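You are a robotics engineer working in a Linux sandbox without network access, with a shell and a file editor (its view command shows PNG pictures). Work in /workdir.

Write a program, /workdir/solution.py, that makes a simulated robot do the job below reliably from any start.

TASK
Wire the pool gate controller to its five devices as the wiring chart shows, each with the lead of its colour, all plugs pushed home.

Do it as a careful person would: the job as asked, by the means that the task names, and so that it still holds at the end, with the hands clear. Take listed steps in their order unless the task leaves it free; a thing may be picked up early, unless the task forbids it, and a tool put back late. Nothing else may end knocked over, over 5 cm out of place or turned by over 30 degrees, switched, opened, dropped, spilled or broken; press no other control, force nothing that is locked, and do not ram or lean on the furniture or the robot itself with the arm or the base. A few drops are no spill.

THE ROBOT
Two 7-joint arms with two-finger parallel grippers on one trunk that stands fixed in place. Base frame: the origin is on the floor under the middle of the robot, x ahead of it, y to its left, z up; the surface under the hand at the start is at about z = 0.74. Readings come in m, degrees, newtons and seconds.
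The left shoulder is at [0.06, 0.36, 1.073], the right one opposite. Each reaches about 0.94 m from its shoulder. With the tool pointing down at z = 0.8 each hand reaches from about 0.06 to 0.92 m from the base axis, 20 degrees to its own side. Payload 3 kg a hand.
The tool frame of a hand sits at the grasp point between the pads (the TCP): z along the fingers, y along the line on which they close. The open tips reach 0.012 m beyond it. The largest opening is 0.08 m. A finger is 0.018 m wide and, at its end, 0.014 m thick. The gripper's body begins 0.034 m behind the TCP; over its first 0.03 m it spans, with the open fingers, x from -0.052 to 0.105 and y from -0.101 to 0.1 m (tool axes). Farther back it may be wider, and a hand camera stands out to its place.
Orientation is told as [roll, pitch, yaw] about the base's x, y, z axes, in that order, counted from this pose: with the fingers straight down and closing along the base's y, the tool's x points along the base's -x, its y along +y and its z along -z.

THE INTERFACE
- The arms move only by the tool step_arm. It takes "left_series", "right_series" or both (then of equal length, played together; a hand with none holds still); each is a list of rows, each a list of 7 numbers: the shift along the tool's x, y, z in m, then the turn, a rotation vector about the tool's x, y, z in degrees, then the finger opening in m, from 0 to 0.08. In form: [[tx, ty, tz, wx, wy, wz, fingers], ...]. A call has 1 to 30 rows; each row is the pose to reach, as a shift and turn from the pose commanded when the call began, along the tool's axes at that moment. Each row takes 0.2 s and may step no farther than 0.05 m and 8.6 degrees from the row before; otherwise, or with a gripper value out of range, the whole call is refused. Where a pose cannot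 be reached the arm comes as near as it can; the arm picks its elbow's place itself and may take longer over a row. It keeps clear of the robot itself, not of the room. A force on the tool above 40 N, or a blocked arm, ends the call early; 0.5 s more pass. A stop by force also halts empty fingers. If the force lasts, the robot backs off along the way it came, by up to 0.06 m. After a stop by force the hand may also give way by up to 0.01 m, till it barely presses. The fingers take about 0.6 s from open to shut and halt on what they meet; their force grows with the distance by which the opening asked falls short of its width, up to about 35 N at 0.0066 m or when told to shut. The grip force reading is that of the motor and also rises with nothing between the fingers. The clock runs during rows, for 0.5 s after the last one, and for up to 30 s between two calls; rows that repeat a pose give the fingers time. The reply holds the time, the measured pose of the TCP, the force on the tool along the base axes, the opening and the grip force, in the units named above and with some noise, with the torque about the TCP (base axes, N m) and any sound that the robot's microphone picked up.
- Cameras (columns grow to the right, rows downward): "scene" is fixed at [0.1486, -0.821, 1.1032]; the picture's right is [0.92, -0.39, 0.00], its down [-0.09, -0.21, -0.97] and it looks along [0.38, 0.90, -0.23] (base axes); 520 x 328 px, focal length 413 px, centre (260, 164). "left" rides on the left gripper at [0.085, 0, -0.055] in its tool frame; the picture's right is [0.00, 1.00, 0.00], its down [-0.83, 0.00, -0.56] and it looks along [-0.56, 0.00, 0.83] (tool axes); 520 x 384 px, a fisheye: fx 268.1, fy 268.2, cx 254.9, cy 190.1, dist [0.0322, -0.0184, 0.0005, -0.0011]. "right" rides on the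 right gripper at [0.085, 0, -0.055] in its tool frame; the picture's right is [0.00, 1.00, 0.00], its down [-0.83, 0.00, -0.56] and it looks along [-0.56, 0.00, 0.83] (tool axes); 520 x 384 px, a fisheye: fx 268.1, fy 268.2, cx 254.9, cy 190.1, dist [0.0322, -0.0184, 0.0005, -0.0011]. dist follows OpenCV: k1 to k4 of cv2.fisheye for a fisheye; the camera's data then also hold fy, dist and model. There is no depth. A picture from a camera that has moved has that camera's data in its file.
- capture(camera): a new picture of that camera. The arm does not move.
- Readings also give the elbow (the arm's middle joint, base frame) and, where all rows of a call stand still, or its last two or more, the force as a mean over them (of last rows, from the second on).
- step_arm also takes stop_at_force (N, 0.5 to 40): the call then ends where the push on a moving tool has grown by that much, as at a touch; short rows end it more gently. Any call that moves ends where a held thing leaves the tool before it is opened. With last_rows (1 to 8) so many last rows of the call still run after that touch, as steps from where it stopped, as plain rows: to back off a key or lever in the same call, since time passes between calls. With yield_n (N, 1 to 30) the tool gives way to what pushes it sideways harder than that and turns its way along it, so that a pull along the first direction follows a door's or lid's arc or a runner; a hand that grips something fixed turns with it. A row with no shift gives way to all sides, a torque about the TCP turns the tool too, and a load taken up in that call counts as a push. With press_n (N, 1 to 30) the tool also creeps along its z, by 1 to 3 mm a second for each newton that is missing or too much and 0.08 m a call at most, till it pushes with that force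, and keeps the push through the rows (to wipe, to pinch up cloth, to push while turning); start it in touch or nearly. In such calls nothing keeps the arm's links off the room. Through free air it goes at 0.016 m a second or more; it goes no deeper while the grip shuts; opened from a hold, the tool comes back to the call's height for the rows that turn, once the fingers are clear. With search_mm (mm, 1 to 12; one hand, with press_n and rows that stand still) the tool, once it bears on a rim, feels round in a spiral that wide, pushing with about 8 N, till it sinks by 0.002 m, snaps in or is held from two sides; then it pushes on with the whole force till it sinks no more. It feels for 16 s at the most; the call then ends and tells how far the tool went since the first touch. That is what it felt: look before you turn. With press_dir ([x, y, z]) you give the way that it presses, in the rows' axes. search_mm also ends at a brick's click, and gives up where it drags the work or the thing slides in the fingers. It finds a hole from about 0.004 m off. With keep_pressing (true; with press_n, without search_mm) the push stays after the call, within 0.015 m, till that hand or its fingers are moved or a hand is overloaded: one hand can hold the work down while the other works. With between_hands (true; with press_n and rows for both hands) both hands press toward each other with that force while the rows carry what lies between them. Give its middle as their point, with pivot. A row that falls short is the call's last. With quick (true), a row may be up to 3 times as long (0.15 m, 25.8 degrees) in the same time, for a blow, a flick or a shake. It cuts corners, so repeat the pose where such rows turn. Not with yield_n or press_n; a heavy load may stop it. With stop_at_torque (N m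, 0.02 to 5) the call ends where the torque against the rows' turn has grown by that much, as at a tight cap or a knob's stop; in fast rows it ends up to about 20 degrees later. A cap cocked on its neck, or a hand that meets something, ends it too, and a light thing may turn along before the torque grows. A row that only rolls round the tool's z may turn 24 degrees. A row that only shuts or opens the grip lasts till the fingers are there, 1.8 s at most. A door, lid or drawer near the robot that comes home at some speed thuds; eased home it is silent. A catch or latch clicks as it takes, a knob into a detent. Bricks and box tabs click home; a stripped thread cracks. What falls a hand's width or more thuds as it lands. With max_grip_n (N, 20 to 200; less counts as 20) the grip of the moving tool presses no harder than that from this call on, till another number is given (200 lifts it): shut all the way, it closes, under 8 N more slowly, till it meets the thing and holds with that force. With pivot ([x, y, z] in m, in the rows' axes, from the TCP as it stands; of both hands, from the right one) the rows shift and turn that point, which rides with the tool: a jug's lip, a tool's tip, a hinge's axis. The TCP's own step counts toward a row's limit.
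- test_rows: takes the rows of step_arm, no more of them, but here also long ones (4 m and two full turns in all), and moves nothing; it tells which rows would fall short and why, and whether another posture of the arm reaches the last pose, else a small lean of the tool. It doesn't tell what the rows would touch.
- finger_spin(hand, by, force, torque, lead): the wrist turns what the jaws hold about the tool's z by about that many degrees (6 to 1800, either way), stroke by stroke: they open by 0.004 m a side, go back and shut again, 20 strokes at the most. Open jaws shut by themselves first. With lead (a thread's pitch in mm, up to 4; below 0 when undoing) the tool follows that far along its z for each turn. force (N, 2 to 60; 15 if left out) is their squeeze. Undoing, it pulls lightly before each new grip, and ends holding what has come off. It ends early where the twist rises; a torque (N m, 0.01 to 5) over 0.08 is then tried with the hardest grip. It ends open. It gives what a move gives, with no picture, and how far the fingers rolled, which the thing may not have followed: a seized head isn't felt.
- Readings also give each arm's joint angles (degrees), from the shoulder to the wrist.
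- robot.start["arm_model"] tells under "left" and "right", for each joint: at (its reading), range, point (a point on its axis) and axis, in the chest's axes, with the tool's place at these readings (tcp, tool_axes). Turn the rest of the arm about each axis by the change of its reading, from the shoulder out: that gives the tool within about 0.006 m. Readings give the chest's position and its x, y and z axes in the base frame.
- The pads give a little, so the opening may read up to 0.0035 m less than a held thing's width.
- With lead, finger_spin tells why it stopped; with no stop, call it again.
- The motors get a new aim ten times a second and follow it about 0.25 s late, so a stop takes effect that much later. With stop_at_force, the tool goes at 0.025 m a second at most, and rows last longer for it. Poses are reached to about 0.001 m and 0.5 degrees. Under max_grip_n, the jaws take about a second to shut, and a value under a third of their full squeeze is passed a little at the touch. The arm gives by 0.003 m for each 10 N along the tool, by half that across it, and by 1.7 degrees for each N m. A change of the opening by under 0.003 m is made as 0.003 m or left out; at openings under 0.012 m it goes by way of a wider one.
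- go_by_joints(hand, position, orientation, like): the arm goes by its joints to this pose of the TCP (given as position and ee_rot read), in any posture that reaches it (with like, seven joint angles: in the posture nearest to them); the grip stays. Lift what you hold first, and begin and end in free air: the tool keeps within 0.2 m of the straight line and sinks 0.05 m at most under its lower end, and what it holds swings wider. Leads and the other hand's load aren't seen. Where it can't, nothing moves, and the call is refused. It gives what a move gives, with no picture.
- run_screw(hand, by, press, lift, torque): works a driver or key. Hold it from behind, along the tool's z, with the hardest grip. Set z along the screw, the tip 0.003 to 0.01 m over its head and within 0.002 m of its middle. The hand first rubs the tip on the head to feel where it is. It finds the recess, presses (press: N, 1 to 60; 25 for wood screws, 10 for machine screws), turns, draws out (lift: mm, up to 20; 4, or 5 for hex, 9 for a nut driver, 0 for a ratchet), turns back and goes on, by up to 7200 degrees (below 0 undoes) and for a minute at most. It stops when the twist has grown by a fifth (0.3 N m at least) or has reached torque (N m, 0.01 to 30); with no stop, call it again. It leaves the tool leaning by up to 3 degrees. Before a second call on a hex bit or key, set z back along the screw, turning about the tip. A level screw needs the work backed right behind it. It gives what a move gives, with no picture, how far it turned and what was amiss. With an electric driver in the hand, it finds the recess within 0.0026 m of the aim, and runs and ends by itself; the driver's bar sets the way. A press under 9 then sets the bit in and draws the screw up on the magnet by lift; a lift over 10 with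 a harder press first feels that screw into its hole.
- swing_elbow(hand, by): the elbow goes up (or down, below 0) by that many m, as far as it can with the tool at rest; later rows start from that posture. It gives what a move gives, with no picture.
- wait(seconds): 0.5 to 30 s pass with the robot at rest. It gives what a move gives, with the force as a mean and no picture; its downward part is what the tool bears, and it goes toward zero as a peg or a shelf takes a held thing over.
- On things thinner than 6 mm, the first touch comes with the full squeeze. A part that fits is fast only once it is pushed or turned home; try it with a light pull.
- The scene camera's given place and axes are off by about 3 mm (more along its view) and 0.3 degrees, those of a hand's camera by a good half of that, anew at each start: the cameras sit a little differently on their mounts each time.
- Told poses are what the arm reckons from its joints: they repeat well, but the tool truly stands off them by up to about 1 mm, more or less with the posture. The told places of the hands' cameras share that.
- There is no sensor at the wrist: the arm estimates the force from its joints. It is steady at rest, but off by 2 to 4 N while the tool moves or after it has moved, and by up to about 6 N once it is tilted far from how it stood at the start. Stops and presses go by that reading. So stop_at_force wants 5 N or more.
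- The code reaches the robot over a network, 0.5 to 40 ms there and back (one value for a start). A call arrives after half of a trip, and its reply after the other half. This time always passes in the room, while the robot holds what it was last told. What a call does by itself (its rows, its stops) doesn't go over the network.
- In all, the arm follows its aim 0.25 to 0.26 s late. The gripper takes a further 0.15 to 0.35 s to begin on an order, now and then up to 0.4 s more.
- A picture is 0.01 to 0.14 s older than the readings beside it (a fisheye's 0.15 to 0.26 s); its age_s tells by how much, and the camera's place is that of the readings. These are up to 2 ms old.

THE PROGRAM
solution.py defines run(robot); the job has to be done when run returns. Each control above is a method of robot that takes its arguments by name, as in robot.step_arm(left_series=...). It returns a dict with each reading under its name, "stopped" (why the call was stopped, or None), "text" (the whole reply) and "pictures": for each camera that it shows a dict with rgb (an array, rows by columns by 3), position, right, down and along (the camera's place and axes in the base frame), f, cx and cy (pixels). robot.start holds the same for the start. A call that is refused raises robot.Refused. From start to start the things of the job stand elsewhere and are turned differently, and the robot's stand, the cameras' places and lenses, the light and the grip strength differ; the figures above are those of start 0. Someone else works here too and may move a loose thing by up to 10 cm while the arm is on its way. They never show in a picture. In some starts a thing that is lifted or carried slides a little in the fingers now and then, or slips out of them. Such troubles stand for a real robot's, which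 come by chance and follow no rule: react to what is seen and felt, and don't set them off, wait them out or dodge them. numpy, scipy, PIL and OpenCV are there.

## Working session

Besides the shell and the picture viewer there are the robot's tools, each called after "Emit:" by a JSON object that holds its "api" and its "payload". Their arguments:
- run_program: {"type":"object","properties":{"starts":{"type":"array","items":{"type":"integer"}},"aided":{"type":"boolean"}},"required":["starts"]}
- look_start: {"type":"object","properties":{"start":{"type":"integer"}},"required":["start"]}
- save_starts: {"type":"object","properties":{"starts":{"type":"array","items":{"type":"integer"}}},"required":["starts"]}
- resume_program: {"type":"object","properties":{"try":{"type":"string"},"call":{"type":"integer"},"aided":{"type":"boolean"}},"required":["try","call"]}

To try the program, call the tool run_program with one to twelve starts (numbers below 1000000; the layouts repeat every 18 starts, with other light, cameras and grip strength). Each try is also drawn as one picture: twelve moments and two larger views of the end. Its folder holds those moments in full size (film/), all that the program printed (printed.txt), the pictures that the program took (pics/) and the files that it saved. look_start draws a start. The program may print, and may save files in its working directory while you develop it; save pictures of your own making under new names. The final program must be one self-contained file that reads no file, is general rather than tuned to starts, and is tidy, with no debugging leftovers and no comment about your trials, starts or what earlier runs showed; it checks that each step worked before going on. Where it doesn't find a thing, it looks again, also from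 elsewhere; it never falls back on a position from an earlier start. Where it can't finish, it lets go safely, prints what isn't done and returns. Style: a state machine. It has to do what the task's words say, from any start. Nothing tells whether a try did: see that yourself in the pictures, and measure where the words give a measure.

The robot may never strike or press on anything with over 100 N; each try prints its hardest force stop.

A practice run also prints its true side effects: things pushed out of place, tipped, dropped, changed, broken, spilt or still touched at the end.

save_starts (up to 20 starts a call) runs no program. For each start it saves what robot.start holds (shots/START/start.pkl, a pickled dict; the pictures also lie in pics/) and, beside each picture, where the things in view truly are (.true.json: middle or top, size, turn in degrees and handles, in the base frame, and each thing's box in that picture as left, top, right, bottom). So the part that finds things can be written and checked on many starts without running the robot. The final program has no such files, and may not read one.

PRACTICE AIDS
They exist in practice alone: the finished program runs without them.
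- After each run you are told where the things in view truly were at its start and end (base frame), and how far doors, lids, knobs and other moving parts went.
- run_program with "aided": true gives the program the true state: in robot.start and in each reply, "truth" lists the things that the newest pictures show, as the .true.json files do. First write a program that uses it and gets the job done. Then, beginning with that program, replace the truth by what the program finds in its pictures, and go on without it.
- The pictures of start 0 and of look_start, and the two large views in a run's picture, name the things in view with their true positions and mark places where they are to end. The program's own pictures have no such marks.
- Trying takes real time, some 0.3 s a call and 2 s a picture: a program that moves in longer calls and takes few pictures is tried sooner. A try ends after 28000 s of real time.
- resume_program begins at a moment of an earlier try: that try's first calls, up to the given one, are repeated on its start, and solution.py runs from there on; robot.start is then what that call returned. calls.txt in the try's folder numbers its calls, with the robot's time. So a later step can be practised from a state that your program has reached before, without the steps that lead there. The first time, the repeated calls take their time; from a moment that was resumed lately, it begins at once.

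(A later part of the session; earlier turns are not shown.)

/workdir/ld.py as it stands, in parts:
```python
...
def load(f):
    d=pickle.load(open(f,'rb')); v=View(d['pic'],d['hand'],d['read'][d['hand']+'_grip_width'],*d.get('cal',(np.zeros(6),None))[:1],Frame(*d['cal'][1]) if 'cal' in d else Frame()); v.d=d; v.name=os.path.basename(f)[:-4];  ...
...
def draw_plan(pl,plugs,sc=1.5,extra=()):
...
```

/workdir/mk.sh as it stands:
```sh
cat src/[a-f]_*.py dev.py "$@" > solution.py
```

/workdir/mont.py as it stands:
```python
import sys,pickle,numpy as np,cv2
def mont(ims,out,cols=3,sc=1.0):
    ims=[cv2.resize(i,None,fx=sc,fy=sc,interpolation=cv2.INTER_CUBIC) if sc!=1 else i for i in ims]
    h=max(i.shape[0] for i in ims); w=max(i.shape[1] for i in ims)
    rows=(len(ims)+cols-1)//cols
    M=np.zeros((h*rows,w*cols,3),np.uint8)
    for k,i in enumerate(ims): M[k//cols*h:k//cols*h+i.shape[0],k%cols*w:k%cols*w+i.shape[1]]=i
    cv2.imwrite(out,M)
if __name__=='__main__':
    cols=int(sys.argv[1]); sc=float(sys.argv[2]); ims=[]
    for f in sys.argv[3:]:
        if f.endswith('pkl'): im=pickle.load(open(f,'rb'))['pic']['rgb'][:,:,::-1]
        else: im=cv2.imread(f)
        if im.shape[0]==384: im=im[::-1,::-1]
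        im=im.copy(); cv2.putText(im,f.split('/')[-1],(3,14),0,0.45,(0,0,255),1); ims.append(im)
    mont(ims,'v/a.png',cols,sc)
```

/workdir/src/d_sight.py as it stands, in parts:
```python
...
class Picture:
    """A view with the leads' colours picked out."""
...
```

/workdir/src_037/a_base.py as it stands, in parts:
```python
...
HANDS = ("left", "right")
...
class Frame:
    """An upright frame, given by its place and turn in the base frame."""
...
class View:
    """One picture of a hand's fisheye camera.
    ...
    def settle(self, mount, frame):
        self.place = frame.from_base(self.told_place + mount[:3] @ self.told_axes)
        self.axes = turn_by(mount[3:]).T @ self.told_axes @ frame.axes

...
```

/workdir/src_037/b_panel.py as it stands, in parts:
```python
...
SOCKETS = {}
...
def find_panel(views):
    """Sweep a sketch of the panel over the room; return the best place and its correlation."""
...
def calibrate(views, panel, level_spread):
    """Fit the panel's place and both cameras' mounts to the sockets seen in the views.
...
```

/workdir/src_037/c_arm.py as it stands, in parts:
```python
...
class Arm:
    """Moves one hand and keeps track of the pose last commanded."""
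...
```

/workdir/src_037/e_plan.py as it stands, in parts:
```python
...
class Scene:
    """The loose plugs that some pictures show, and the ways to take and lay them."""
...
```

Emit:
{"api": "run_program", "payload": {"starts": [74,75,77,83,84,85,88,89,91,93,94,98]}}

```text
start 74: the program ran to its end; ended at 1071 s after 667 calls; force stops 0; side effects: none; picture: runs/037_start74/film.png
truly, at the start (base frame, m): blue gate lead middle [0.681, 0.042, 0.743]; blue plug middle [0.68, 0.33, 0.747], turned 0.0 degrees; blue plug middle [0.682, -0.245, 0.747], turned -180.0 degrees; red gate lead middle [0.639, -0.074, 0.743]; red plug middle [0.63, 0.211, 0.747], turned 2.0 degrees; red plug middle [0.649, -0.36, 0.747], turned -178.0 degrees; green gate lead middle [0.491, -0.079, 0.743]; green plug middle [0.467, 0.208, 0.747], turned 5.0 degrees; green plug middle [0.516, -0.367, 0.747], turned -175.0 degrees; orange gate lead middle [0.579, -0.032, 0.743]; orange plug middle [0.587, 0.253, 0.747], turned -2.0 degrees; orange plug middle [0.572, -0.318, 0.747], turned 178.0 degrees; yellow gate lead middle [0.511, 0.088, 0.743]; yellow plug middle [0.528, 0.375, 0.747], turned -4.0 degrees; yellow plug middle [0.479, -0.197, 0.748], turned 169.0 degrees
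truly, at the end (base frame, m): blue gate lead middle [0.632, 0.05, 0.779]; blue plug middle [0.692, 0.215, 0.79], turned -90.0 degrees; blue plug middle [0.692, -0.09, 0.79], turned -90.0 degrees; red gate lead middle [0.559, 0.2, 0.761]; red plug middle [0.691, 0.335, 0.79], turned -90.0 degrees; red plug middle [0.691, 0.046, 0.79], turned -92.0 degrees; green gate lead middle [0.572, -0.084, 0.759]; green plug middle [0.693, 0.09, 0.79], turned -90.0 degrees; green plug middle [0.693, -0.21, 0.79], turned -90.0 degrees; orange gate lead middle [0.574, -0.145, 0.758]; orange plug middle [0.691, -0.045, 0.79], turned -90.0 degrees; orange plug middle [0.691, -0.295, 0.79], turned -90.0 degrees; yellow gate lead middle [0.597, -0.18, 0.771]; yellow plug middle [0.692, 0.0, 0.79], turned -90.0 degrees; yellow plug middle [0.692, -0.375, 0.791], turned -90.0 degrees
All ten plugs are home.

start 75: the program ran to its end; ended at 1201 s after 690 calls; force stops 0; side effects: none; picture: runs/037_start75/film.png
truly, at the start (base frame, m): blue gate lead middle [0.725, 0.032, 0.744]; blue plug middle [0.716, 0.317, 0.747], turned 3.0 degrees; blue plug middle [0.717, -0.252, 0.747], turned -174.0 degrees; red gate lead middle [0.665, -0.056, 0.744]; red plug middle [0.695, 0.228, 0.748], turned -5.0 degrees; red plug middle [0.636, -0.34, 0.747], turned 174.0 degrees; green gate lead middle [0.546, -0.088, 0.743]; green plug middle [0.518, 0.199, 0.747], turned 6.0 degrees; green plug middle [0.577, -0.374, 0.747], turned -174.0 degrees; orange gate lead middle [0.719, 0.104, 0.745]; orange plug middle [0.696, 0.386, 0.747], turned 3.0 degrees; orange plug middle [0.734, -0.181, 0.747], turned -179.0 degrees; yellow gate lead middle [0.679, 0.217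, 0.743]; yellow plug middle [0.629, 0.5, 0.747], turned 10.0 degrees; yellow plug middle [0.743, -0.062, 0.75], turned -166.0 degrees
truly, at the end (base frame, m): blue gate lead middle [0.666, 0.045, 0.775]; blue plug middle [0.742, 0.264, 0.79], turned -88.0 degrees; blue plug middle [0.742, -0.04, 0.79], turned -90.0 degrees; red gate lead middle [0.61, 0.242, 0.76]; red plug middle [0.741, 0.385, 0.79], turned -91.0 degrees; red plug middle [0.741, 0.095, 0.79], turned -90.0 degrees; green gate lead middle [0.615, -0.01, 0.757]; green plug middle [0.743, 0.14, 0.79], turned -90.0 degrees; green plug middle [0.743, -0.16, 0.79], turned -90.0 degrees; orange gate lead middle [0.617, -0.091, 0.757]; orange plug middle [0.74, 0.005, 0.79], turned -90.0 degrees; orange plug middle [0.741, -0.245, 0.79], turned -90.0 degrees; yellow gate lead middle [0.671, -0.133, 0.779]; yellow plug middle [0.742, 0.05, 0.79], turned -89.0 degrees; yellow plug middle [0.742, -0.325, 0.79], turned -91.0 degrees
All ten plugs are home.

start 77: the program ran to its end; ended at 1280 s after 828 calls; force stops 0; side effects: none; picture: runs/037_start77/film.png
truly, at the start (base frame, m): blue gate lead middle [0.458, 0.105, 0.743]; blue plug middle [0.456, 0.393, 0.747], turned 0.0 degrees; blue plug middle [0.46, -0.182, 0.747], turned -180.0 degrees; red gate lead middle [0.547, -0.028, 0.743]; red plug middle [0.572, 0.256, 0.747], turned -6.0 degrees; red plug middle [0.511, -0.31, 0.747], turned 174.0 degrees; green gate lead middle [0.397, -0.022, 0.744]; green plug middle [0.411, 0.264, 0.749], turned -8.0 degrees; green plug middle [0.397, -0.31, 0.747], turned 179.0 degrees; orange gate lead middle [0.534, 0.12, 0.743]; orange plug middle [0.516, 0.405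, 0.747], turned 3.0 degrees; orange plug middle [0.559, -0.165, 0.748], turned -177.0 degrees; yellow gate lead middle [0.401, 0.115, 0.743]; yellow plug middle [0.38, 0.401, 0.747], turned 5.0 degrees; yellow plug middle [0.422, -0.17, 0.747], turned -174.0 degrees
truly, at the end (base frame, m): blue gate lead middle [0.465, 0.112, 0.757]; blue plug middle [0.592, 0.265, 0.79], turned -90.0 degrees; blue plug middle [0.593, -0.039, 0.79], turned -90.0 degrees; red gate lead middle [0.463, 0.25, 0.758]; red plug middle [0.591, 0.095, 0.79], turned -91.0 degrees; green gate lead middle [0.483, -0.052, 0.76]; green plug middle [0.593, 0.14, 0.79], turned -90.0 degrees; green plug middle [0.593, -0.16, 0.79], turned -90.0 degrees; orange gate lead middle [0.464, -0.097, 0.759]; orange plug middle [0.591, 0.005, 0.79], turned -90.0 degrees; orange plug middle [0.591, -0.245, 0.79], turned -90.0 degrees; yellow gate lead middle [0.487, -0.12, 0.76]; yellow plug middle [0.592, 0.05, 0.79], turned -91.0 degrees; yellow plug middle [0.592, -0.325, 0.791], turned -90.0 degrees
lay: the lead did not come along
All ten plugs are home.

start 83: the program ran to its end; ended at 1203 s after 755 calls; force stops 1, the hardest at 40 N; side effects: none; picture: runs/037_start83/film.png
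truly, at the start (base frame, m): blue gate lead middle [0.755, 0.175, 0.743]; blue plug middle [0.751, 0.463, 0.747], turned 1.0 degrees; blue plug middle [0.758, -0.112, 0.747], turned -179.0 degrees; red gate lead middle [0.725, 0.0, 0.743]; red plug middle [0.723, 0.286, 0.747], turned 1.0 degrees; red plug middle [0.728, -0.285, 0.747], turned -179.0 degrees; green gate lead middle [0.662, -0.013, 0.743]; green plug middle [0.677, 0.274, 0.747], turned -2.0 degrees; green plug middle [0.649, -0.301, 0.747], turned 177.0 degrees; orange gate lead middle [0.687, 0.224, 0.743]; orange plug middle [0.663, 0.508, 0.747], turned 5.0 degrees; orange plug middle [0.71, -0.061, 0.747], turned -175.0 degrees; yellow gate lead middle [0.621, 0.114, 0.743]; yellow plug middle [0.634, 0.401, 0.747], turned -3.0 degrees; yellow plug middle [0.607, -0.173, 0.747], turned 177.0 degrees
truly, at the end (base frame, m): blue gate lead middle [0.663, 0.155, 0.759]; blue plug middle [0.792, 0.315, 0.79], turned -90.0 degrees; blue plug middle [0.792, 0.01, 0.79], turned -90.0 degrees; red gate lead middle [0.715, 0.232, 0.773]; red plug middle [0.791, 0.435, 0.79], turned -90.0 degrees; red plug middle [0.744, 0.028, 0.756], turned 118.0 degrees; green gate lead middle [0.671, 0.021, 0.758]; green plug middle [0.793, 0.19, 0.79], turned -90.0 degrees; green plug middle [0.793, -0.11, 0.79], turned -90.0 degrees; orange gate lead middle [0.671, -0.032, 0.762]; orange plug middle [0.791, 0.056, 0.79], turned -92.0 degrees; orange plug middle [0.79, -0.195, 0.789], turned -90.0 degrees; yellow gate lead middle [0.677, -0.085, 0.761]; yellow plug middle [0.792, 0.1, 0.79], turned -90.0 degrees; yellow plug middle [0.792, -0.275, 0.79], turned -90.0 degrees
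grasp: the jaws closed on nothing
Not plugged in: red lead at POWER

start 84: the program ran to its end; ended at 1473 s after 870 calls; force stops 0; side effects: none; picture: runs/037_start84/film.png
truly, at the start (base frame, m): blue gate lead middle [0.507, 0.017, 0.743]; blue plug middle [0.507, 0.304, 0.747], turned 0.0 degrees; blue plug middle [0.507, -0.271, 0.747], turned -180.0 degrees; red gate lead middle [0.612, -0.01, 0.743]; red plug middle [0.593, 0.275, 0.747], turned 0.0 degrees; red plug middle [0.632, -0.295, 0.747], turned -176.0 degrees; green gate lead middle [0.466, -0.066, 0.744]; green plug middle [0.446, 0.219, 0.747], turned 4.0 degrees; green plug middle [0.475, -0.353, 0.747], turned -178.0 degrees; orange gate lead middle [0.586, -0.13, 0.743]; orange plug middle [0.632, 0.15, 0.748], turned -23.0 degrees; orange plug middle [0.57, -0.415, 0.747], turned 177.0 degrees; yellow gate lead middle [0.476, 0.088, 0.744]; yellow plug middle [0.483, 0.375, 0.747], turned -2.0 degrees; yellow plug middle [0.447, -0.192, 0.748], turned 160.0 degrees
truly, at the end (base frame, m): blue gate lead middle [0.539, 0.034, 0.758]; blue plug middle [0.642, 0.165, 0.79], turned -90.0 degrees; blue plug middle [0.643, -0.139, 0.79], turned -90.0 degrees; red gate lead middle [0.518, 0.137, 0.758]; red plug middle [0.64, 0.285, 0.789], turned -90.0 degrees; red plug middle [0.641, -0.005, 0.79], turned -90.0 degrees; green gate lead middle [0.54, -0.089, 0.762]; green plug middle [0.643, 0.04, 0.79], turned -90.0 degrees; green plug middle [0.643, -0.26, 0.79], turned -90.0 degrees; orange gate lead middle [0.533, -0.173, 0.759]; orange plug middle [0.64, -0.094, 0.79], turned -91.0 degrees; orange plug middle [0.64, -0.345, 0.79], turned -91.0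 degrees; yellow gate lead middle [0.556, -0.212, 0.771]; yellow plug middle [0.642, -0.05, 0.79], turned -90.0 degrees; yellow plug middle [0.642, -0.424, 0.79], turned -90.0 degrees
lay: no free spot for the plug
All ten plugs are home.

start 85: the program ran to its end; ended at 1162 s after 684 calls; force stops 1, the hardest at 40 N; side effects: none; picture: runs/037_start85/film.png
truly, at the start (base frame, m): blue gate lead middle [0.649, 0.065, 0.743]; blue plug middle [0.634, 0.351, 0.747], turned 4.0 degrees; blue plug middle [0.664, -0.221, 0.747], turned -177.0 degrees; red gate lead middle [0.666, -0.021, 0.744]; red plug middle [0.625, 0.261, 0.748], turned 12.0 degrees; red plug middle [0.692, -0.304, 0.747], turned -176.0 degrees; green gate lead middle [0.467, -0.093, 0.743]; green plug middle [0.472, 0.195, 0.747], turned -1.0 degrees; green plug middle [0.464, -0.381, 0.747], turned 179.0 degrees; orange gate lead middle [0.595, -0.093, 0.743]; orange plug middle [0.655, 0.186, 0.748], turned -16.0 degrees; orange plug middle [0.538, -0.373, 0.747], turned 168.0 degrees; yellow gate lead middle [0.501, 0.055, 0.743]; yellow plug middle [0.471, 0.341, 0.747], turned 6.0 degrees; yellow plug middle [0.531, -0.231, 0.747], turned -174.0 degrees
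truly, at the end (base frame, m): blue gate lead middle [0.611, 0.076, 0.764]; blue plug middle [0.692, 0.215, 0.79], turned -90.0 degrees; blue plug middle [0.692, -0.09, 0.79], turned -89.0 degrees; red gate lead middle [0.571, 0.196, 0.763]; red plug middle [0.691, 0.335, 0.79], turned -90.0 degrees; red plug middle [0.69, 0.045, 0.789], turned 90.0 degrees; green gate lead middle [0.588, -0.072, 0.764]; green plug middle [0.692, 0.09, 0.79], turned -90.0 degrees; green plug middle [0.693, -0.21, 0.79], turned -90.0 degrees; orange gate lead middle [0.596, -0.163, 0.766]; orange plug middle [0.691, -0.044, 0.79], turned -92.0 degrees; orange plug middle [0.691, -0.295, 0.79], turned -90.0 degrees; yellow gate lead middle [0.576, -0.182, 0.763]; yellow plug middle [0.692, 0.0, 0.79], turned -89.0 degrees; yellow plug middle [0.693, -0.374, 0.79], turned -90.0 degrees
aim: the plug has slipped out
All ten plugs are home.

start 88: the program ran to its end; ended at 1094 s after 637 calls; force stops 0; side effects: none; picture: runs/037_start88/film.png
truly, at the start (base frame, m): blue gate lead middle [0.65, 0.164, 0.743]; blue plug middle [0.617, 0.45, 0.747], turned 8.0 degrees; blue plug middle [0.706, -0.117, 0.747], turned -162.0 degrees; red gate lead middle [0.675, -0.058, 0.744]; red plug middle [0.678, 0.225, 0.747], turned -7.0 degrees; red plug middle [0.695, -0.342, 0.747], turned -177.0 degrees; green gate lead middle [0.521, 0.038, 0.743]; green plug middle [0.52, 0.326, 0.747], turned 0.0 degrees; green plug middle [0.524, -0.25, 0.747], turned -180.0 degrees; orange gate lead middle [0.736, 0.151, 0.743]; orange plug middle [0.733, 0.436, 0.747], turned 1.0 degrees; orange plug middle [0.738, -0.135, 0.747], turned -179.0 degrees; yellow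 gate lead middle [0.59, 0.034, 0.743]; yellow plug middle [0.576, 0.321, 0.747], turned 3.0 degrees; yellow plug middle [0.604, -0.253, 0.747], turned -177.0 degrees
truly, at the end (base frame, m): blue gate lead middle [0.63, 0.1, 0.758]; blue plug middle [0.742, 0.265, 0.79], turned -90.0 degrees; blue plug middle [0.742, -0.04, 0.79], turned -90.0 degrees; red gate lead middle [0.641, 0.187, 0.77]; red plug middle [0.74, 0.385, 0.791], turned 142.0 degrees; red plug middle [0.741, 0.095, 0.79], turned -88.0 degrees; green gate lead middle [0.637, 0.014, 0.757]; green plug middle [0.743, 0.14, 0.79], turned -90.0 degrees; green plug middle [0.742, -0.16, 0.79], turned -90.0 degrees; orange gate lead middle [0.642, -0.069, 0.763]; orange plug middle [0.74, 0.005, 0.79], turned -90.0 degrees; orange plug middle [0.74, -0.244, 0.79], turned -91.0 degrees; yellow gate lead middle [0.632, -0.121, 0.762]; yellow plug middle [0.742, 0.05, 0.79], turned -90.0 degrees; yellow plug middle [0.743, -0.324, 0.79], turned -91.0 degrees
All ten plugs are home.

start 89: the program ran to its end; ended at 1927 s after 1169 calls; force stops 0; side effects: none; picture: runs/037_start89/film.png
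truly, at the start (base frame, m): blue gate lead middle [0.483, 0.046, 0.743]; blue plug middle [0.493, 0.323, 0.747], turned -24.0 degrees; blue plug middle [0.505, -0.237, 0.747], turned 180.0 degrees; red gate lead middle [0.633, 0.127, 0.743]; red plug middle [0.642, 0.413, 0.747], turned -2.0 degrees; red plug middle [0.626, -0.158, 0.747], turned 178.0 degrees; green gate lead middle [0.416, -0.012, 0.743]; green plug middle [0.425, 0.276, 0.747], turned -2.0 degrees; green plug middle [0.408, -0.3, 0.747], turned 178.0 degrees; orange gate lead middle [0.564, 0.14, 0.743]; orange plug middle [0.599, 0.423, 0.747], turned -7.0 degrees; orange plug middle [0.528, -0.144, 0.747], turned 173.0 degrees; yellow gate lead middle [0.494, 0.197, 0.744]; yellow plug middle [0.521, 0.482, 0.747], turned -5.0 degrees; yellow plug middle [0.485, -0.088, 0.747], turned 180.0 degrees
truly, at the end (base frame, m): blue gate lead middle [0.514, 0.123, 0.761]; blue plug middle [0.642, 0.265, 0.789], turned -90.0 degrees; blue plug middle [0.642, -0.04, 0.79], turned -91.0 degrees; red gate lead middle [0.521, 0.244, 0.76]; red plug middle [0.641, 0.385, 0.79], turned -91.0 degrees; red plug middle [0.64, 0.096, 0.79], turned -92.0 degrees; green gate lead middle [0.536, 0.019, 0.759]; green plug middle [0.643, 0.14, 0.79], turned -90.0 degrees; green plug middle [0.643, -0.16, 0.79], turned -91.0 degrees; orange gate lead middle [0.544, -0.06, 0.766]; orange plug middle [0.64, 0.005, 0.791], turned -91.0 degrees; orange plug middle [0.641, -0.245, 0.79], turned -90.0 degrees; yellow gate lead middle [0.55, -0.1, 0.762]; yellow plug middle [0.642, 0.051, 0.789], turned -93.0 degrees; yellow plug middle [0.643, -0.325, 0.79], turned -90.0 degrees
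grasp: the jaws closed on nothing
grasp: the jaws closed on more than the lead
grasp: the jaws closed on more than the lead
All ten plugs are home.

start 91: the program ran to its end; ended at 1471 s after 932 calls; force stops 0; side effects: none; picture: runs/037_start91/film.png
truly, at the start (base frame, m): blue gate lead middle [0.607, 0.048, 0.743]; blue plug middle [0.602, 0.333, 0.747], turned 0.0 degrees; blue plug middle [0.608, -0.237, 0.747], turned -176.0 degrees; red gate lead middle [0.73, -0.016, 0.743]; red plug middle [0.726, 0.27, 0.747], turned 1.0 degrees; red plug middle [0.735, -0.301, 0.747], turned -179.0 degrees; green gate lead middle [0.616, -0.082, 0.744]; green plug middle [0.547, 0.189, 0.747], turned 6.0 degrees; green plug middle [0.649, -0.362, 0.747], turned -177.0 degrees; orange gate lead middle [0.659, 0.04, 0.743]; orange plug middle [0.67, 0.325, 0.747], turned -3.0 degrees; orange plug middle [0.649, -0.246, 0.747], turned 178.0 degrees; yellow gate lead middle [0.639, 0.129, 0.744]; yellow plug middle [0.671, 0.415, 0.747], turned -13.0 degrees; yellow plug middle [0.573, -0.148, 0.747], turned 157.0 degrees
truly, at the end (base frame, m): blue gate lead middle [0.62, 0.057, 0.759]; blue plug middle [0.742, 0.215, 0.79], turned -90.0 degrees; blue plug middle [0.742, -0.09, 0.79], turned -89.0 degrees; red gate lead middle [0.621, 0.198, 0.759]; red plug middle [0.741, 0.335, 0.79], turned -90.0 degrees; red plug middle [0.741, 0.045, 0.79], turned 95.0 degrees; green gate lead middle [0.671, -0.029, 0.779]; green plug middle [0.743, 0.09, 0.79], turned -90.0 degrees; green plug middle [0.743, -0.21, 0.79], turned -90.0 degrees; orange gate lead middle [0.636, -0.113, 0.766]; orange plug middle [0.741, -0.044, 0.79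], turned -92.0 degrees; orange plug middle [0.741, -0.295, 0.79], turned -90.0 degrees; yellow gate lead middle [0.653, -0.166, 0.766]; yellow plug middle [0.742, 0.0, 0.79], turned -90.0 degrees; yellow plug middle [0.743, -0.374, 0.79], turned -90.0 degrees
stretch: the plug did not come along
grasp: the jaws closed on nothing
grasp: the jaws closed on more than the lead
grasp: the jaws closed on more than the lead
grasp: the jaws closed on more than the lead
All ten plugs are home.

start 93: the program ran to its end; ended at 1618 s after 931 calls; force stops 0; side effects: none; picture: runs/037_start93/film.png
truly, at the start (base frame, m): blue gate lead middle [0.725, 0.032, 0.744]; blue plug middle [0.716, 0.318, 0.747], turned 3.0 degrees; blue plug middle [0.717, -0.252, 0.747], turned -173.0 degrees; red gate lead middle [0.665, -0.056, 0.744]; red plug middle [0.695, 0.228, 0.748], turned -5.0 degrees; red plug middle [0.636, -0.34, 0.747], turned 174.0 degrees; green gate lead middle [0.546, -0.088, 0.743]; green plug middle [0.518, 0.199, 0.747], turned 6.0 degrees; green plug middle [0.577, -0.374, 0.747], turned -174.0 degrees; orange gate lead middle [0.719, 0.104, 0.745]; orange plug middle [0.696, 0.387, 0.747], turned 3.0 degrees; orange plug middle [0.734, -0.18, 0.747], turned -179.0 degrees; yellow gate lead middle [0.679, 0.217, 0.743]; yellow plug middle [0.629, 0.5, 0.747], turned 10.0 degrees; yellow plug middle [0.743, -0.061, 0.75], turned -166.0 degrees
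truly, at the end (base frame, m): blue gate lead middle [0.646, 0.067, 0.761]; blue plug middle [0.742, 0.265, 0.79], turned -90.0 degrees; blue plug middle [0.742, -0.04, 0.79], turned -90.0 degrees; red gate lead middle [0.662, 0.175, 0.77]; red plug middle [0.74, 0.385, 0.791], turned -90.0 degrees; red plug middle [0.74, 0.095, 0.791], turned -90.0 degrees; green gate lead middle [0.616, -0.004, 0.758]; green plug middle [0.743, 0.14, 0.79], turned -90.0 degrees; green plug middle [0.743, -0.16, 0.79], turned -90.0 degrees; orange gate lead middle [0.657, -0.046, 0.766]; orange plug middle [0.741, 0.005, 0.79], turned -90.0 degrees; orange plug middle [0.741, -0.244, 0.79], turned -91.0 degrees; yellow gate lead middle [0.68, -0.153, 0.778]; yellow plug middle [0.742, 0.05, 0.791], turned -90.0 degrees; yellow plug middle [0.743, -0.324, 0.79], turned 90.0 degrees
take: the plug is not where it seemed to be
grasp: a finger came down on something
lay: the lead did not come along
All ten plugs are home.

start 94: the program ran to its end; ended at 1367 s after 846 calls; force stops 0; side effects: none; picture: runs/037_start94/film.png
truly, at the start (base frame, m): blue gate lead middle [0.631, 0.15, 0.743]; blue plug middle [0.602, 0.436, 0.747], turned 6.0 degrees; blue plug middle [0.661, -0.136, 0.747], turned -174.0 degrees; red gate lead middle [0.607, -0.069, 0.744]; red plug middle [0.657, 0.21, 0.747], turned -3.0 degrees; red plug middle [0.538, -0.343, 0.747], turned 174.0 degrees; green gate lead middle [0.592, -0.11, 0.744]; green plug middle [0.571, 0.176, 0.747], turned 1.0 degrees; green plug middle [0.628, -0.396, 0.747], turned -174.0 degrees; orange gate lead middle [0.591, 0.021, 0.744]; orange plug middle [0.633, 0.302, 0.748], turned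 -8.0 degrees; orange plug middle [0.562, -0.26, 0.747], turned -175.0 degrees; yellow gate lead middle [0.509, 0.094, 0.743]; yellow plug middle [0.496, 0.381, 0.747], turned 3.0 degrees; yellow plug middle [0.521, -0.193, 0.747], turned -177.0 degrees
truly, at the end (base frame, m): blue gate lead middle [0.591, 0.086, 0.766]; blue plug middle [0.692, 0.215, 0.79], turned -89.0 degrees; blue plug middle [0.692, -0.089, 0.79], turned -90.0 degrees; red gate lead middle [0.572, 0.203, 0.757]; red plug middle [0.691, 0.336, 0.79], turned -91.0 degrees; red plug middle [0.69, 0.045, 0.791], turned -90.0 degrees; green gate lead middle [0.569, -0.064, 0.76]; green plug middle [0.693, 0.09, 0.79], turned -95.0 degrees; green plug middle [0.693, -0.21, 0.79], turned -90.0 degrees; orange gate lead middle [0.623, -0.09, 0.774]; orange plug middle [0.69, -0.044, 0.79], turned -93.0 degrees; orange plug middle [0.691, -0.295, 0.791], turned -90.0 degrees; yellow gate lead middle [0.579, -0.197, 0.763]; yellow plug middle [0.692, 0.0, 0.79], turned -90.0 degrees; yellow plug middle [0.693, -0.374, 0.79], turned -90.0 degrees
grasp: the jaws closed on nothing
grasp: the jaws closed on nothing
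grasp: no way down to the plug
All ten plugs are home.

start 98: the program ran to its end; ended at 1338 s after 836 calls; force stops 1, the hardest at 40 N; side effects: none; picture: runs/037_start98/film.png
truly, at the start (base frame, m): blue gate lead middle [0.556, 0.0, 0.743]; blue plug middle [0.556, 0.288, 0.747], turned 0.0 degrees; blue plug middle [0.556, -0.287, 0.747], turned -180.0 degrees; red gate lead middle [0.637, -0.174, 0.743]; red plug middle [0.658, 0.111, 0.747], turned 0.0 degrees; red plug middle [0.616, -0.459, 0.747], turned 176.0 degrees; green gate lead middle [0.48, -0.044, 0.743]; green plug middle [0.485, 0.244, 0.747], turned -1.0 degrees; green plug middle [0.476, -0.332, 0.747], turned 179.0 degrees; orange gate lead middle [0.623, 0.034, 0.743]; orange plug middle [0.598, 0.319, 0.747], turned 5.0 degrees; orange plug middle [0.652, -0.25, 0.748], turned -171.0 degrees; yellow gate lead middle [0.647, 0.103, 0.744]; yellow plug middle [0.633, 0.389, 0.747], turned 1.0 degrees; yellow plug middle [0.611, -0.163, 0.747], turned 140.0 degrees
truly, at the end (base frame, m): blue gate lead middle [0.564, 0.014, 0.759]; blue plug middle [0.692, 0.165, 0.79], turned -90.0 degrees; blue plug middle [0.693, -0.139, 0.79], turned -90.0 degrees; red gate lead middle [0.561, 0.15, 0.76]; red plug middle [0.691, 0.285, 0.79], turned -90.0 degrees; red plug middle [0.691, -0.005, 0.79], turned -70.0 degrees; green gate lead middle [0.564, -0.103, 0.76]; green plug middle [0.693, 0.04, 0.79], turned -90.0 degrees; green plug middle [0.693, -0.26, 0.79], turned -90.0 degrees; orange gate lead middle [0.625, -0.204, 0.758]; orange plug middle [0.691, -0.095, 0.79], turned -91.0 degrees; orange plug middle [0.691, -0.345, 0.79], turned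 -90.0 degrees; yellow gate lead middle [0.578, -0.243, 0.759]; yellow plug middle [0.692, -0.05, 0.79], turned -90.0 degrees; yellow plug middle [0.693, -0.425, 0.79], turned -90.0 degrees
grasp: the jaws closed on nothing
grasp: a finger came down on something
All ten plugs are home.
```

View /workdir/runs/037_start83/film.png

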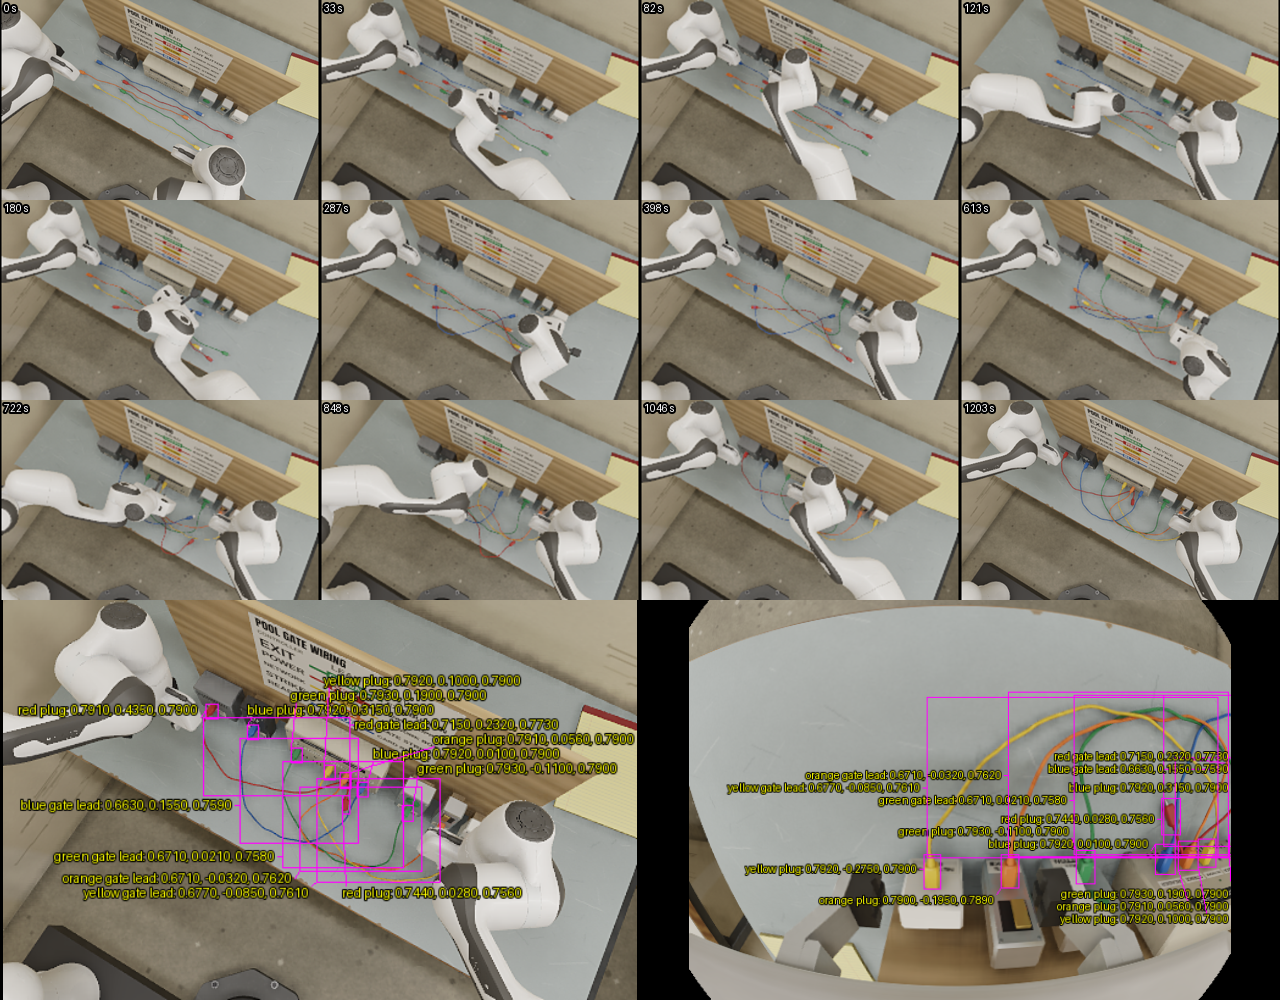

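```bash
cd /workdir; ls runs/037_start83 runs/037_start83/film; ls runs/037_start83/pics | grep png | tail -70 | tr '\n' ' '; tail -5 runs/037_start83/calls.txt | cut -c1-300; cat ld.py | head -40; cat rs.py
```

```text
runs/037_start83:
calls.txt
film
film.png
pics
printed.txt
solution.py

runs/037_start83/film:
00_0s.png
01_33s.png
02_82s.png
03_121s.png
04_180s.png
05_287s.png
06_398s.png
07_613s.png
08_722s.png
09_848s.png
10_1046s.png
11_1203s.png
486_left.png 489_right.png 493_left.png 496_left.png 500_right.png 511_right.png 520_right.png 523_left.png 528_right.png 532_right.png 537_left.png 542_left.png 555_right.png 559_left.png 562_left.png 567_left.png 579_right.png 583_left.png 586_left.png 590_left.png 603_left.png 613_left.png 616_right.png 621_left.png 624_left.png 628_left.png 642_left.png 655_right.png 658_left.png 663_right.png 668_right.png 671_left.png 677_right.png 681_right.png 684_left.png 687_left.png 690_left.png 694_right.png 697_right.png 700_right.png 706_left.png 709_left.png 712_left.png 715_left.png 718_left.png 721_left.png 724_left.png 732_right.png 735_right.png 738_right.png 741_right.png 744_right.png 747_left.png 754_right.png 758_right.png 761_left.png 764_left.png 767_left.png 771_right.png 774_right.png 777_right.png 782_left.png 787_right.png 792_right.png 795_left.png 798_left.png 801_left.png 806_right.png 809_right.png 812_right.png 751 1196.0 s wait
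752 1196.0 s capture
753 1196.9 s go_by_joints
754 1201.6 s go_by_joints
755 1203.1 s go_by_joints
import pickle,glob,json,sys,time,os
from mont import mont
for _f in sorted(glob.glob('/workdir/src/*.py')): exec(compile(open(_f).read(),_f,'exec'))
def load(f):
    d=pickle.load(open(f,'rb')); v=View(d['pic'],d['hand'],d['read'][d['hand']+'_grip_width'],*d.get('cal',(np.zeros(6),None))[:1],Frame(*d['cal'][1]) if 'cal' in d else Frame()); v.d=d; v.name=os.path.basename(f)[:-4]; return v
def views(run): return [load(f) for f in sorted(glob.glob(run+'/[0-9]*.pkl'))]
SURV=['runs/013_start0']+sorted(glob.glob('runs/014_*'),key=lambda s:int(s.split('start')[1]))
def bgr(im): return np.clip(im,0,255).astype(np.uint8)[...,::-1].copy() if im.ndim==3 else cv2.cvtColor(np.clip(im,0,255).astype(np.uint8),cv2.COLOR_GRAY2BGR)
def label(im,t): cv2.putText(im,str(t),(3,14),0,0.5,(0,0,255),1); return im
COL=dict(green=(0,160,0),red=(0,0,255),yellow=(0,220,230),orange=(0,130,255),blue=(255,60,0))
def draw_plan(pl,plugs,sc=1.5,extra=()):
    im=np.full(pl.cables['red'].shape+(3,),255.); im[pl.X>0]=200
    for c in TINTS: a=pl.cables[c][...,None]; im=im*(1-a)+a*np.array(COL[c])
    im=cv2.resize(im[::-1,::-1].astype(np.uint8),None,fx=sc,fy=sc,interpolation=cv2.INTER_CUBIC)
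    px=lambda p:(np.c_[(pl.Y[-1]-p[:,1])/pl.PITCH+.5,(pl.X[-1]-p[:,0])/pl.PITCH+.5]*sc-.5).round().astype(np.int32)
    for p in plugs:
        cv2.polylines(im,[px(p.points(np.array([[.013,.0075,0],[.026,0,0],[.013,-.0075,0],[-.013,-.0075,0],[-.013,.0075,0]])))],True,(0,0,0),1)
        if p.cable is not None: cv2.polylines(im,[px(p.cable)],False,(0,0,0),1)
    for e in extra: cv2.polylines(im,[px(np.array(e))],False,(255,0,255),1)
    return im
def truth_plugs(V,P):
    T={}
    for v in V:
        for t in v.d.get('truth') or []:
            if 'plug' in t['name']:
                c=t['name'].split()[0]; u=heading(t['yaw']+90); L=TIPS[CHART[c][2]][2]
                T[c,tuple(t['centre'])]=(c,P.from_base(np.array(t['centre'])+(0.012-L)/2*u),wrap(t['yaw']+90),t['tilt'])
    return list(T.values())
def seated_at(run,call):
    seated={}
    for l in open(f'runs/{run}/story.txt'):
        w=l.split()
        if not w or not w[0].isdigit() or int(w[0])>call: continue
        if w[1]=='gap':
            name=' '.join(w[2:-1]); g=w[-1]
            if g=='None' or float(g)>2.2: seated.pop(name,None)
            else: seated[name]=float(g)/1000
    return seated
def pkls(run): return sorted(glob.glob(f'runs/{run}/[0-9]*.pkl'),key=lambda f:int(os.path.basename(f)[:-4]))
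def survey_at(run,call,n=None):
# rs.py RUN CALL 'python lines run with j' : build a solution that resumes there
import sys,pickle,glob,os,re,numpy as np
run,call=sys.argv[1],int(sys.argv[2]); cal={}
for f in sorted(glob.glob(f'runs/{run}/[0-9]*.pkl'),key=lambda f:int(os.path.basename(f)[:-4]))[9:16]:
    d=pickle.load(open(f,'rb')); cal[d['hand']]=[np.array(c).tolist() for c in d['cal']]
seated={}
for l in open(f'runs/{run}/story.txt'):
    w=l.split()
    if not w or not w[0].isdigit() or int(w[0])>call: continue
    if w[1]=='gap':
        name=' '.join(w[2:-1]); g=w[-1]
        if g=='None' or float(g)>2.2: seated.pop(name,None)
        else: seated[name]=float(g)/1000
s=f'''
def run(robot):
    global SPY,STORY
    SPY=Spy(robot); STORY=open('story.txt','w'); j=DevJob(SPY); SPY.arms=j.arms; cal={cal!r}
    for h,a in j.arms.items(): a.settle(np.array(cal[h][0]),Frame(*cal[h][1]))
    for name in SOCKETS: j.servers[name]=[arm for arm in j.arms.values() if all(arm.reaches(working_place(seated_plug(name, out)), WORK_FACING) for out in (-0.01, 0.06))]
    j.seated={seated!r}; j.locate=j.survey
    {(sys.argv[3] if len(sys.argv)>3 else 'pass').replace(chr(10),chr(10)+'    ')}
    j.run(); print('actions',j.actions,'calls',SPY.n,'clock',SPY.last['clock'])
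'''
open('xr.py','w').write(s); os.system('sh mk.sh dev2.py xr.py'); print(seated)
```

```bash
cd /workdir; sed -n 40,80p ld.py; python - <<'E'
import cv2,numpy as np
r='runs/037_start83/pics/'
n=['621_left','628_left','658_left','663_right','681_right','684_left']
im=[cv2.imread(r+x+'.png') for x in n]
for i,x in zip(im,n): cv2.putText(i,x,(3,14),0,0.5,(0,0,255),1)
cv2.imwrite('v/a.png',np.vstack([np.hstack(im[:3]),np.hstack(im[3:])]))
E
cat runs/037_start83/pics/684_left.json | cut -c1-600; sed -n 560,625p runs/037_start83/calls.txt | tr '\n' ';'
```

```text
def survey_at(run,call,n=None):
    "pictures of the survey that ended at a call"
    fs=[f for f in pkls(run) if int(os.path.basename(f)[:-4])<=call]; V=[]
    for f in fs[::-1]:
        v=load(f)
        if abs(v.place[0]+0.2)>0.01 or v.place[2]<0.2 or len(V)>=(n or 9): break
        V.append(v)
    return V[::-1]
def choices(run):
    return [(int(l.split()[0]),l.split(None,1)[1].strip()) for l in open(f'runs/{run}/story.txt') if len(l.split())>1 and l.split()[1].startswith('#')]
{"position": [0.6026, 0.1901, 0.9595], "right": [-0.0007, 1.0, -0.0038], "down": [0.9106, 0.0022, 0.4134], "along": [0.4134, -0.0032, -0.9106], "f": 268.1, "cx": 254.9, "cy": 190.1, "fy": 268.2, "dist": [0.0322, -0.0184, 0.0005, -0.0011], "model": "fisheye", "age_s": 0.255}
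560 953.1 s capture;561 955.1 s step_arm;562 958.0 s go_by_joints;563 960.6 s go_by_joints;564 961.6 s wait;565 961.6 s capture;566 963.3 s go_by_joints;567 964.3 s wait;568 964.3 s capture;569 967.5 s go_by_joints;570 972.0 s step_arm;571 973.0 s wait;572 973.0 s capture;573 976.2 s step_arm;574 978.0 s step_arm;575 979.3 s step_arm;576 981.3 s step_arm;577 983.8 s step_arm;578 984.5 s step_arm;579 985.6 s step_arm;580 986.3 s step_arm;581 992.7 s step_arm;582 997.9 s step_arm;583 1001.3 s step_arm;584 1002.3 s wait;585 1002.3 s capture;586 1004.2 s step_arm;587 1006.5 s step_arm;588 1008.1 s step_arm;589 1009.8 s step_arm;590 1012.0 s step_arm;591 1013.5 s step_arm;592 1015.4 s step_arm;593 1017.6 s go_by_joints;594 1019.5 s go_by_joints;595 1023.3 s go_by_joints;596 1024.4 s step_arm;597 1025.4 s wait;598 1025.4 s capture;599 1026.1 s go_by_joints;600 1027.1 s wait;601 1027.1 s capture;602 1029.1 s step_arm;603 1031.7 s go_by_joints;604 1033.9 s go_by_joints;605 1034.9 s wait;606 1034.9 s capture;607 1036.8 s go_by_joints;608 1038.0 s go_by_joints;609 1039.4 s go_by_joints;610 1040.4 s wait;611 1040.4 s capture;612 1042.7 s go_by_joints;613 1043.7 s wait;614 1043.7 s capture;615 1045.0 s go_by_joints;616 1046.2 s go_by_joints;617 1048.1 s go_by_joints;618 1049.1 s wait;619 1049.1 s capture;620 1051.4 s go_by_joints;621 1052.7 s go_by_joints;622 1053.7 s wait;623 1053.7 s capture;624 1056.6 s go_by_joints;625 1057.6 s wait;
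```

View /workdir/v/a.png

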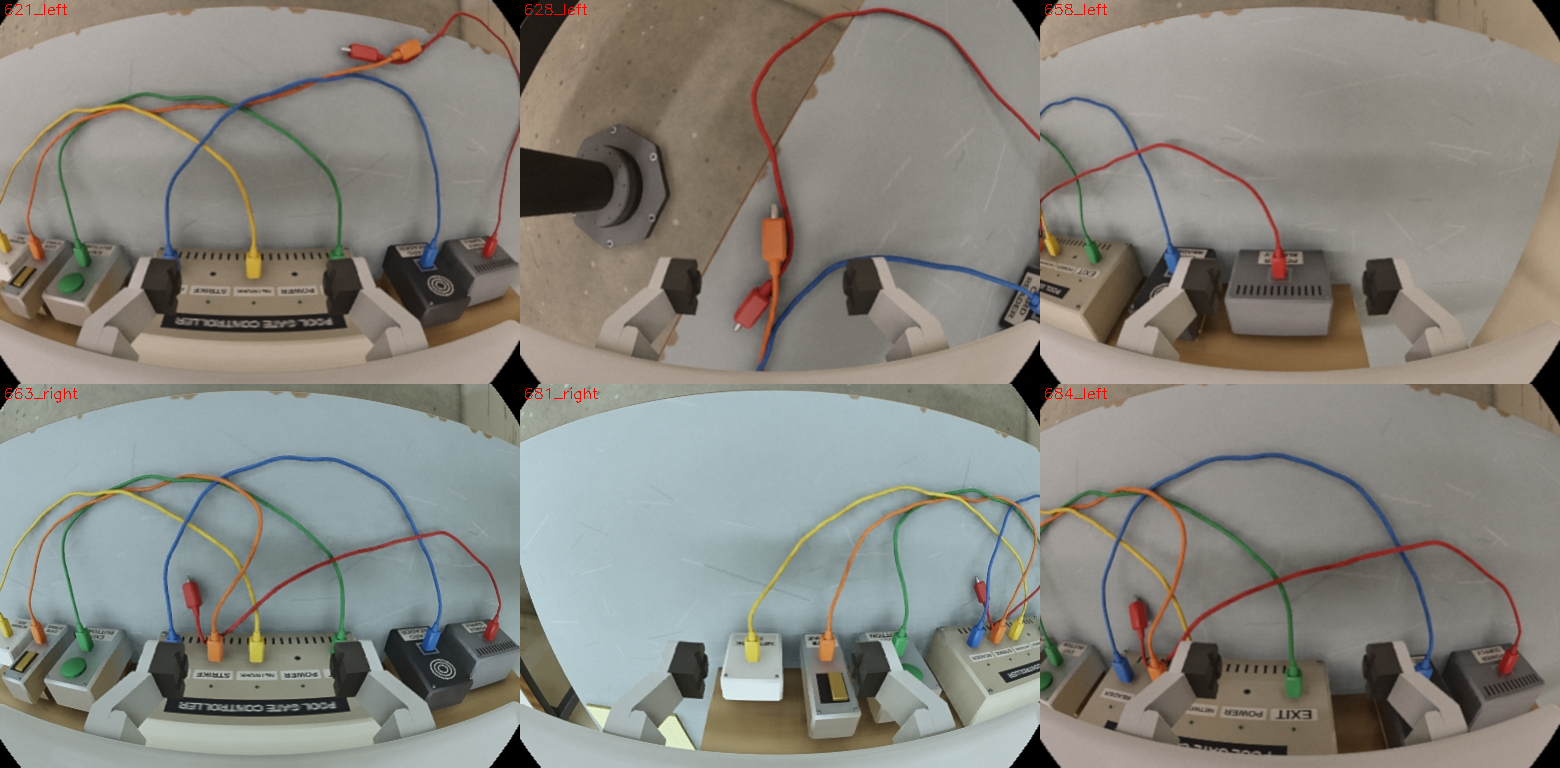

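```bash
cd /workdir; cat > fl.py <<'E'
from ld import *
def fpics(run):
    out=[]
    for f in sorted(glob.glob(f'runs/{run}/pics/*.json'),key=lambda f:int(os.path.basename(f).split('_')[0])):
        n,h=os.path.basename(f)[:-5].split('_')[:2]
        if int(n)==0 or 'true' in f: continue
        out.append((int(n),h,f))
    return out
def fview(p,opening=0.08,mount=np.zeros(6),frame=Frame()):
    d=json.load(open(p[2])); d['rgb']=cv2.imread(p[2][:-5]+'.png')[...,::-1].copy(); v=View(d,p[1],opening,mount,frame); v.name=p[0]; return v
def fcal(run):
    f=f'runs/{run}/cal.pk'
    if not os.path.exists(f):
        P=fpics(run); panel,score=find_panel([fview(p) for p in P[:2]])
        panel,mounts,n=calibrate([fview(p,frame=panel) for p in P[2:8]],panel,0.0003)
        pickle.dump(((*panel.origin,panel.yaw),mounts),open(f,'wb')); print(score,n)
    fr,m=pickle.load(open(f,'rb')); return Frame(*fr),m
def fviews(run,nums,opening=0.06):
    fr,m=fcal(run); return [fview(p,opening,m[p[1]],fr) for p in fpics(run) if p[0] in nums]
class FakeRobot:
    def __init__(s,start): s.start=pickle.load(open(f'shots/{start}/start.pkl','rb'))
def farms(start,frame):
    r=FakeRobot(start); arms={h:Arm(r,h) for h in HANDS}
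    for a in arms.values(): a.settle(np.zeros(6),frame)
    return arms
E
cat > t40.py <<'E'
from fl import *
run='037_start83'; fr,m=fcal(run); print(fr.origin,fr.yaw)
V=fviews(run,range(655,710)); print([(v.name,v.place.round(2).tolist()) for v in V])
V=fviews(run,range(677,701))
seated={n:True for n in SOCKETS if n!='POWER'}
sc=Scene([Picture(v) for v in V],seated,[])
for p in sc.plugs: print(p.colour,p.place,p.yaw,p.seen,len(p.cable),p.cable[[0,-1]])
cv2.imwrite('v/a.png',draw_plan(sc.plan,sc.plugs,2.0))
E
python t40.py
```

```text
0.6738778669213672 28
[0.80365492 0.09998502 0.7399407 ] -0.043700385664824655
[(655, [-0.04, -0.04, 0.19]), (658, [-0.2, 0.35, 0.27]), (663, [-0.2, -0.0, 0.27]), (668, [-0.2, -0.35, 0.27]), (671, [-0.2, 0.35, 0.27]), (677, [-0.2, -0.0, 0.27]), (681, [-0.2, -0.35, 0.27]), (684, [-0.2, 0.09, 0.22]), (687, [-0.2, 0.23, 0.22]), (690, [-0.2, 0.45, 0.22]), (694, [-0.2, -0.09, 0.22]), (697, [-0.2, -0.23, 0.22]), (700, [-0.2, -0.45, 0.22]), (706, [-0.04, 0.33, 0.2]), (709, [-0.04, 0.21, 0.19])]
red [-0.05629736 -0.07139651  0.01086598] -162.00942980950794 True 6 [[-0.03442189 -0.06429272  0.0022    ]
 [-0.00518337 -0.05808421  0.0022    ]]
```

View /workdir/v/a.png

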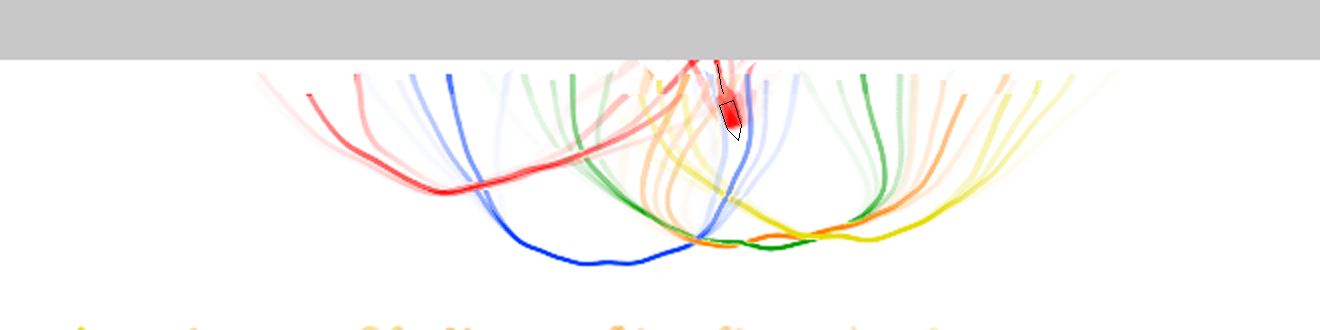

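```bash
cd /workdir; python - <<'E'
import cv2,numpy as np
r='runs/037_start83/pics/'
n=['628_left','642_left','655_right']
im=[cv2.imread(r+x+'.png') for x in n]
for i,x in zip(im,n): cv2.putText(i,x,(3,14),0,0.5,(0,0,255),1)
cv2.imwrite('v/a.png',np.hstack(im))
E
```

```text
(no output)
```

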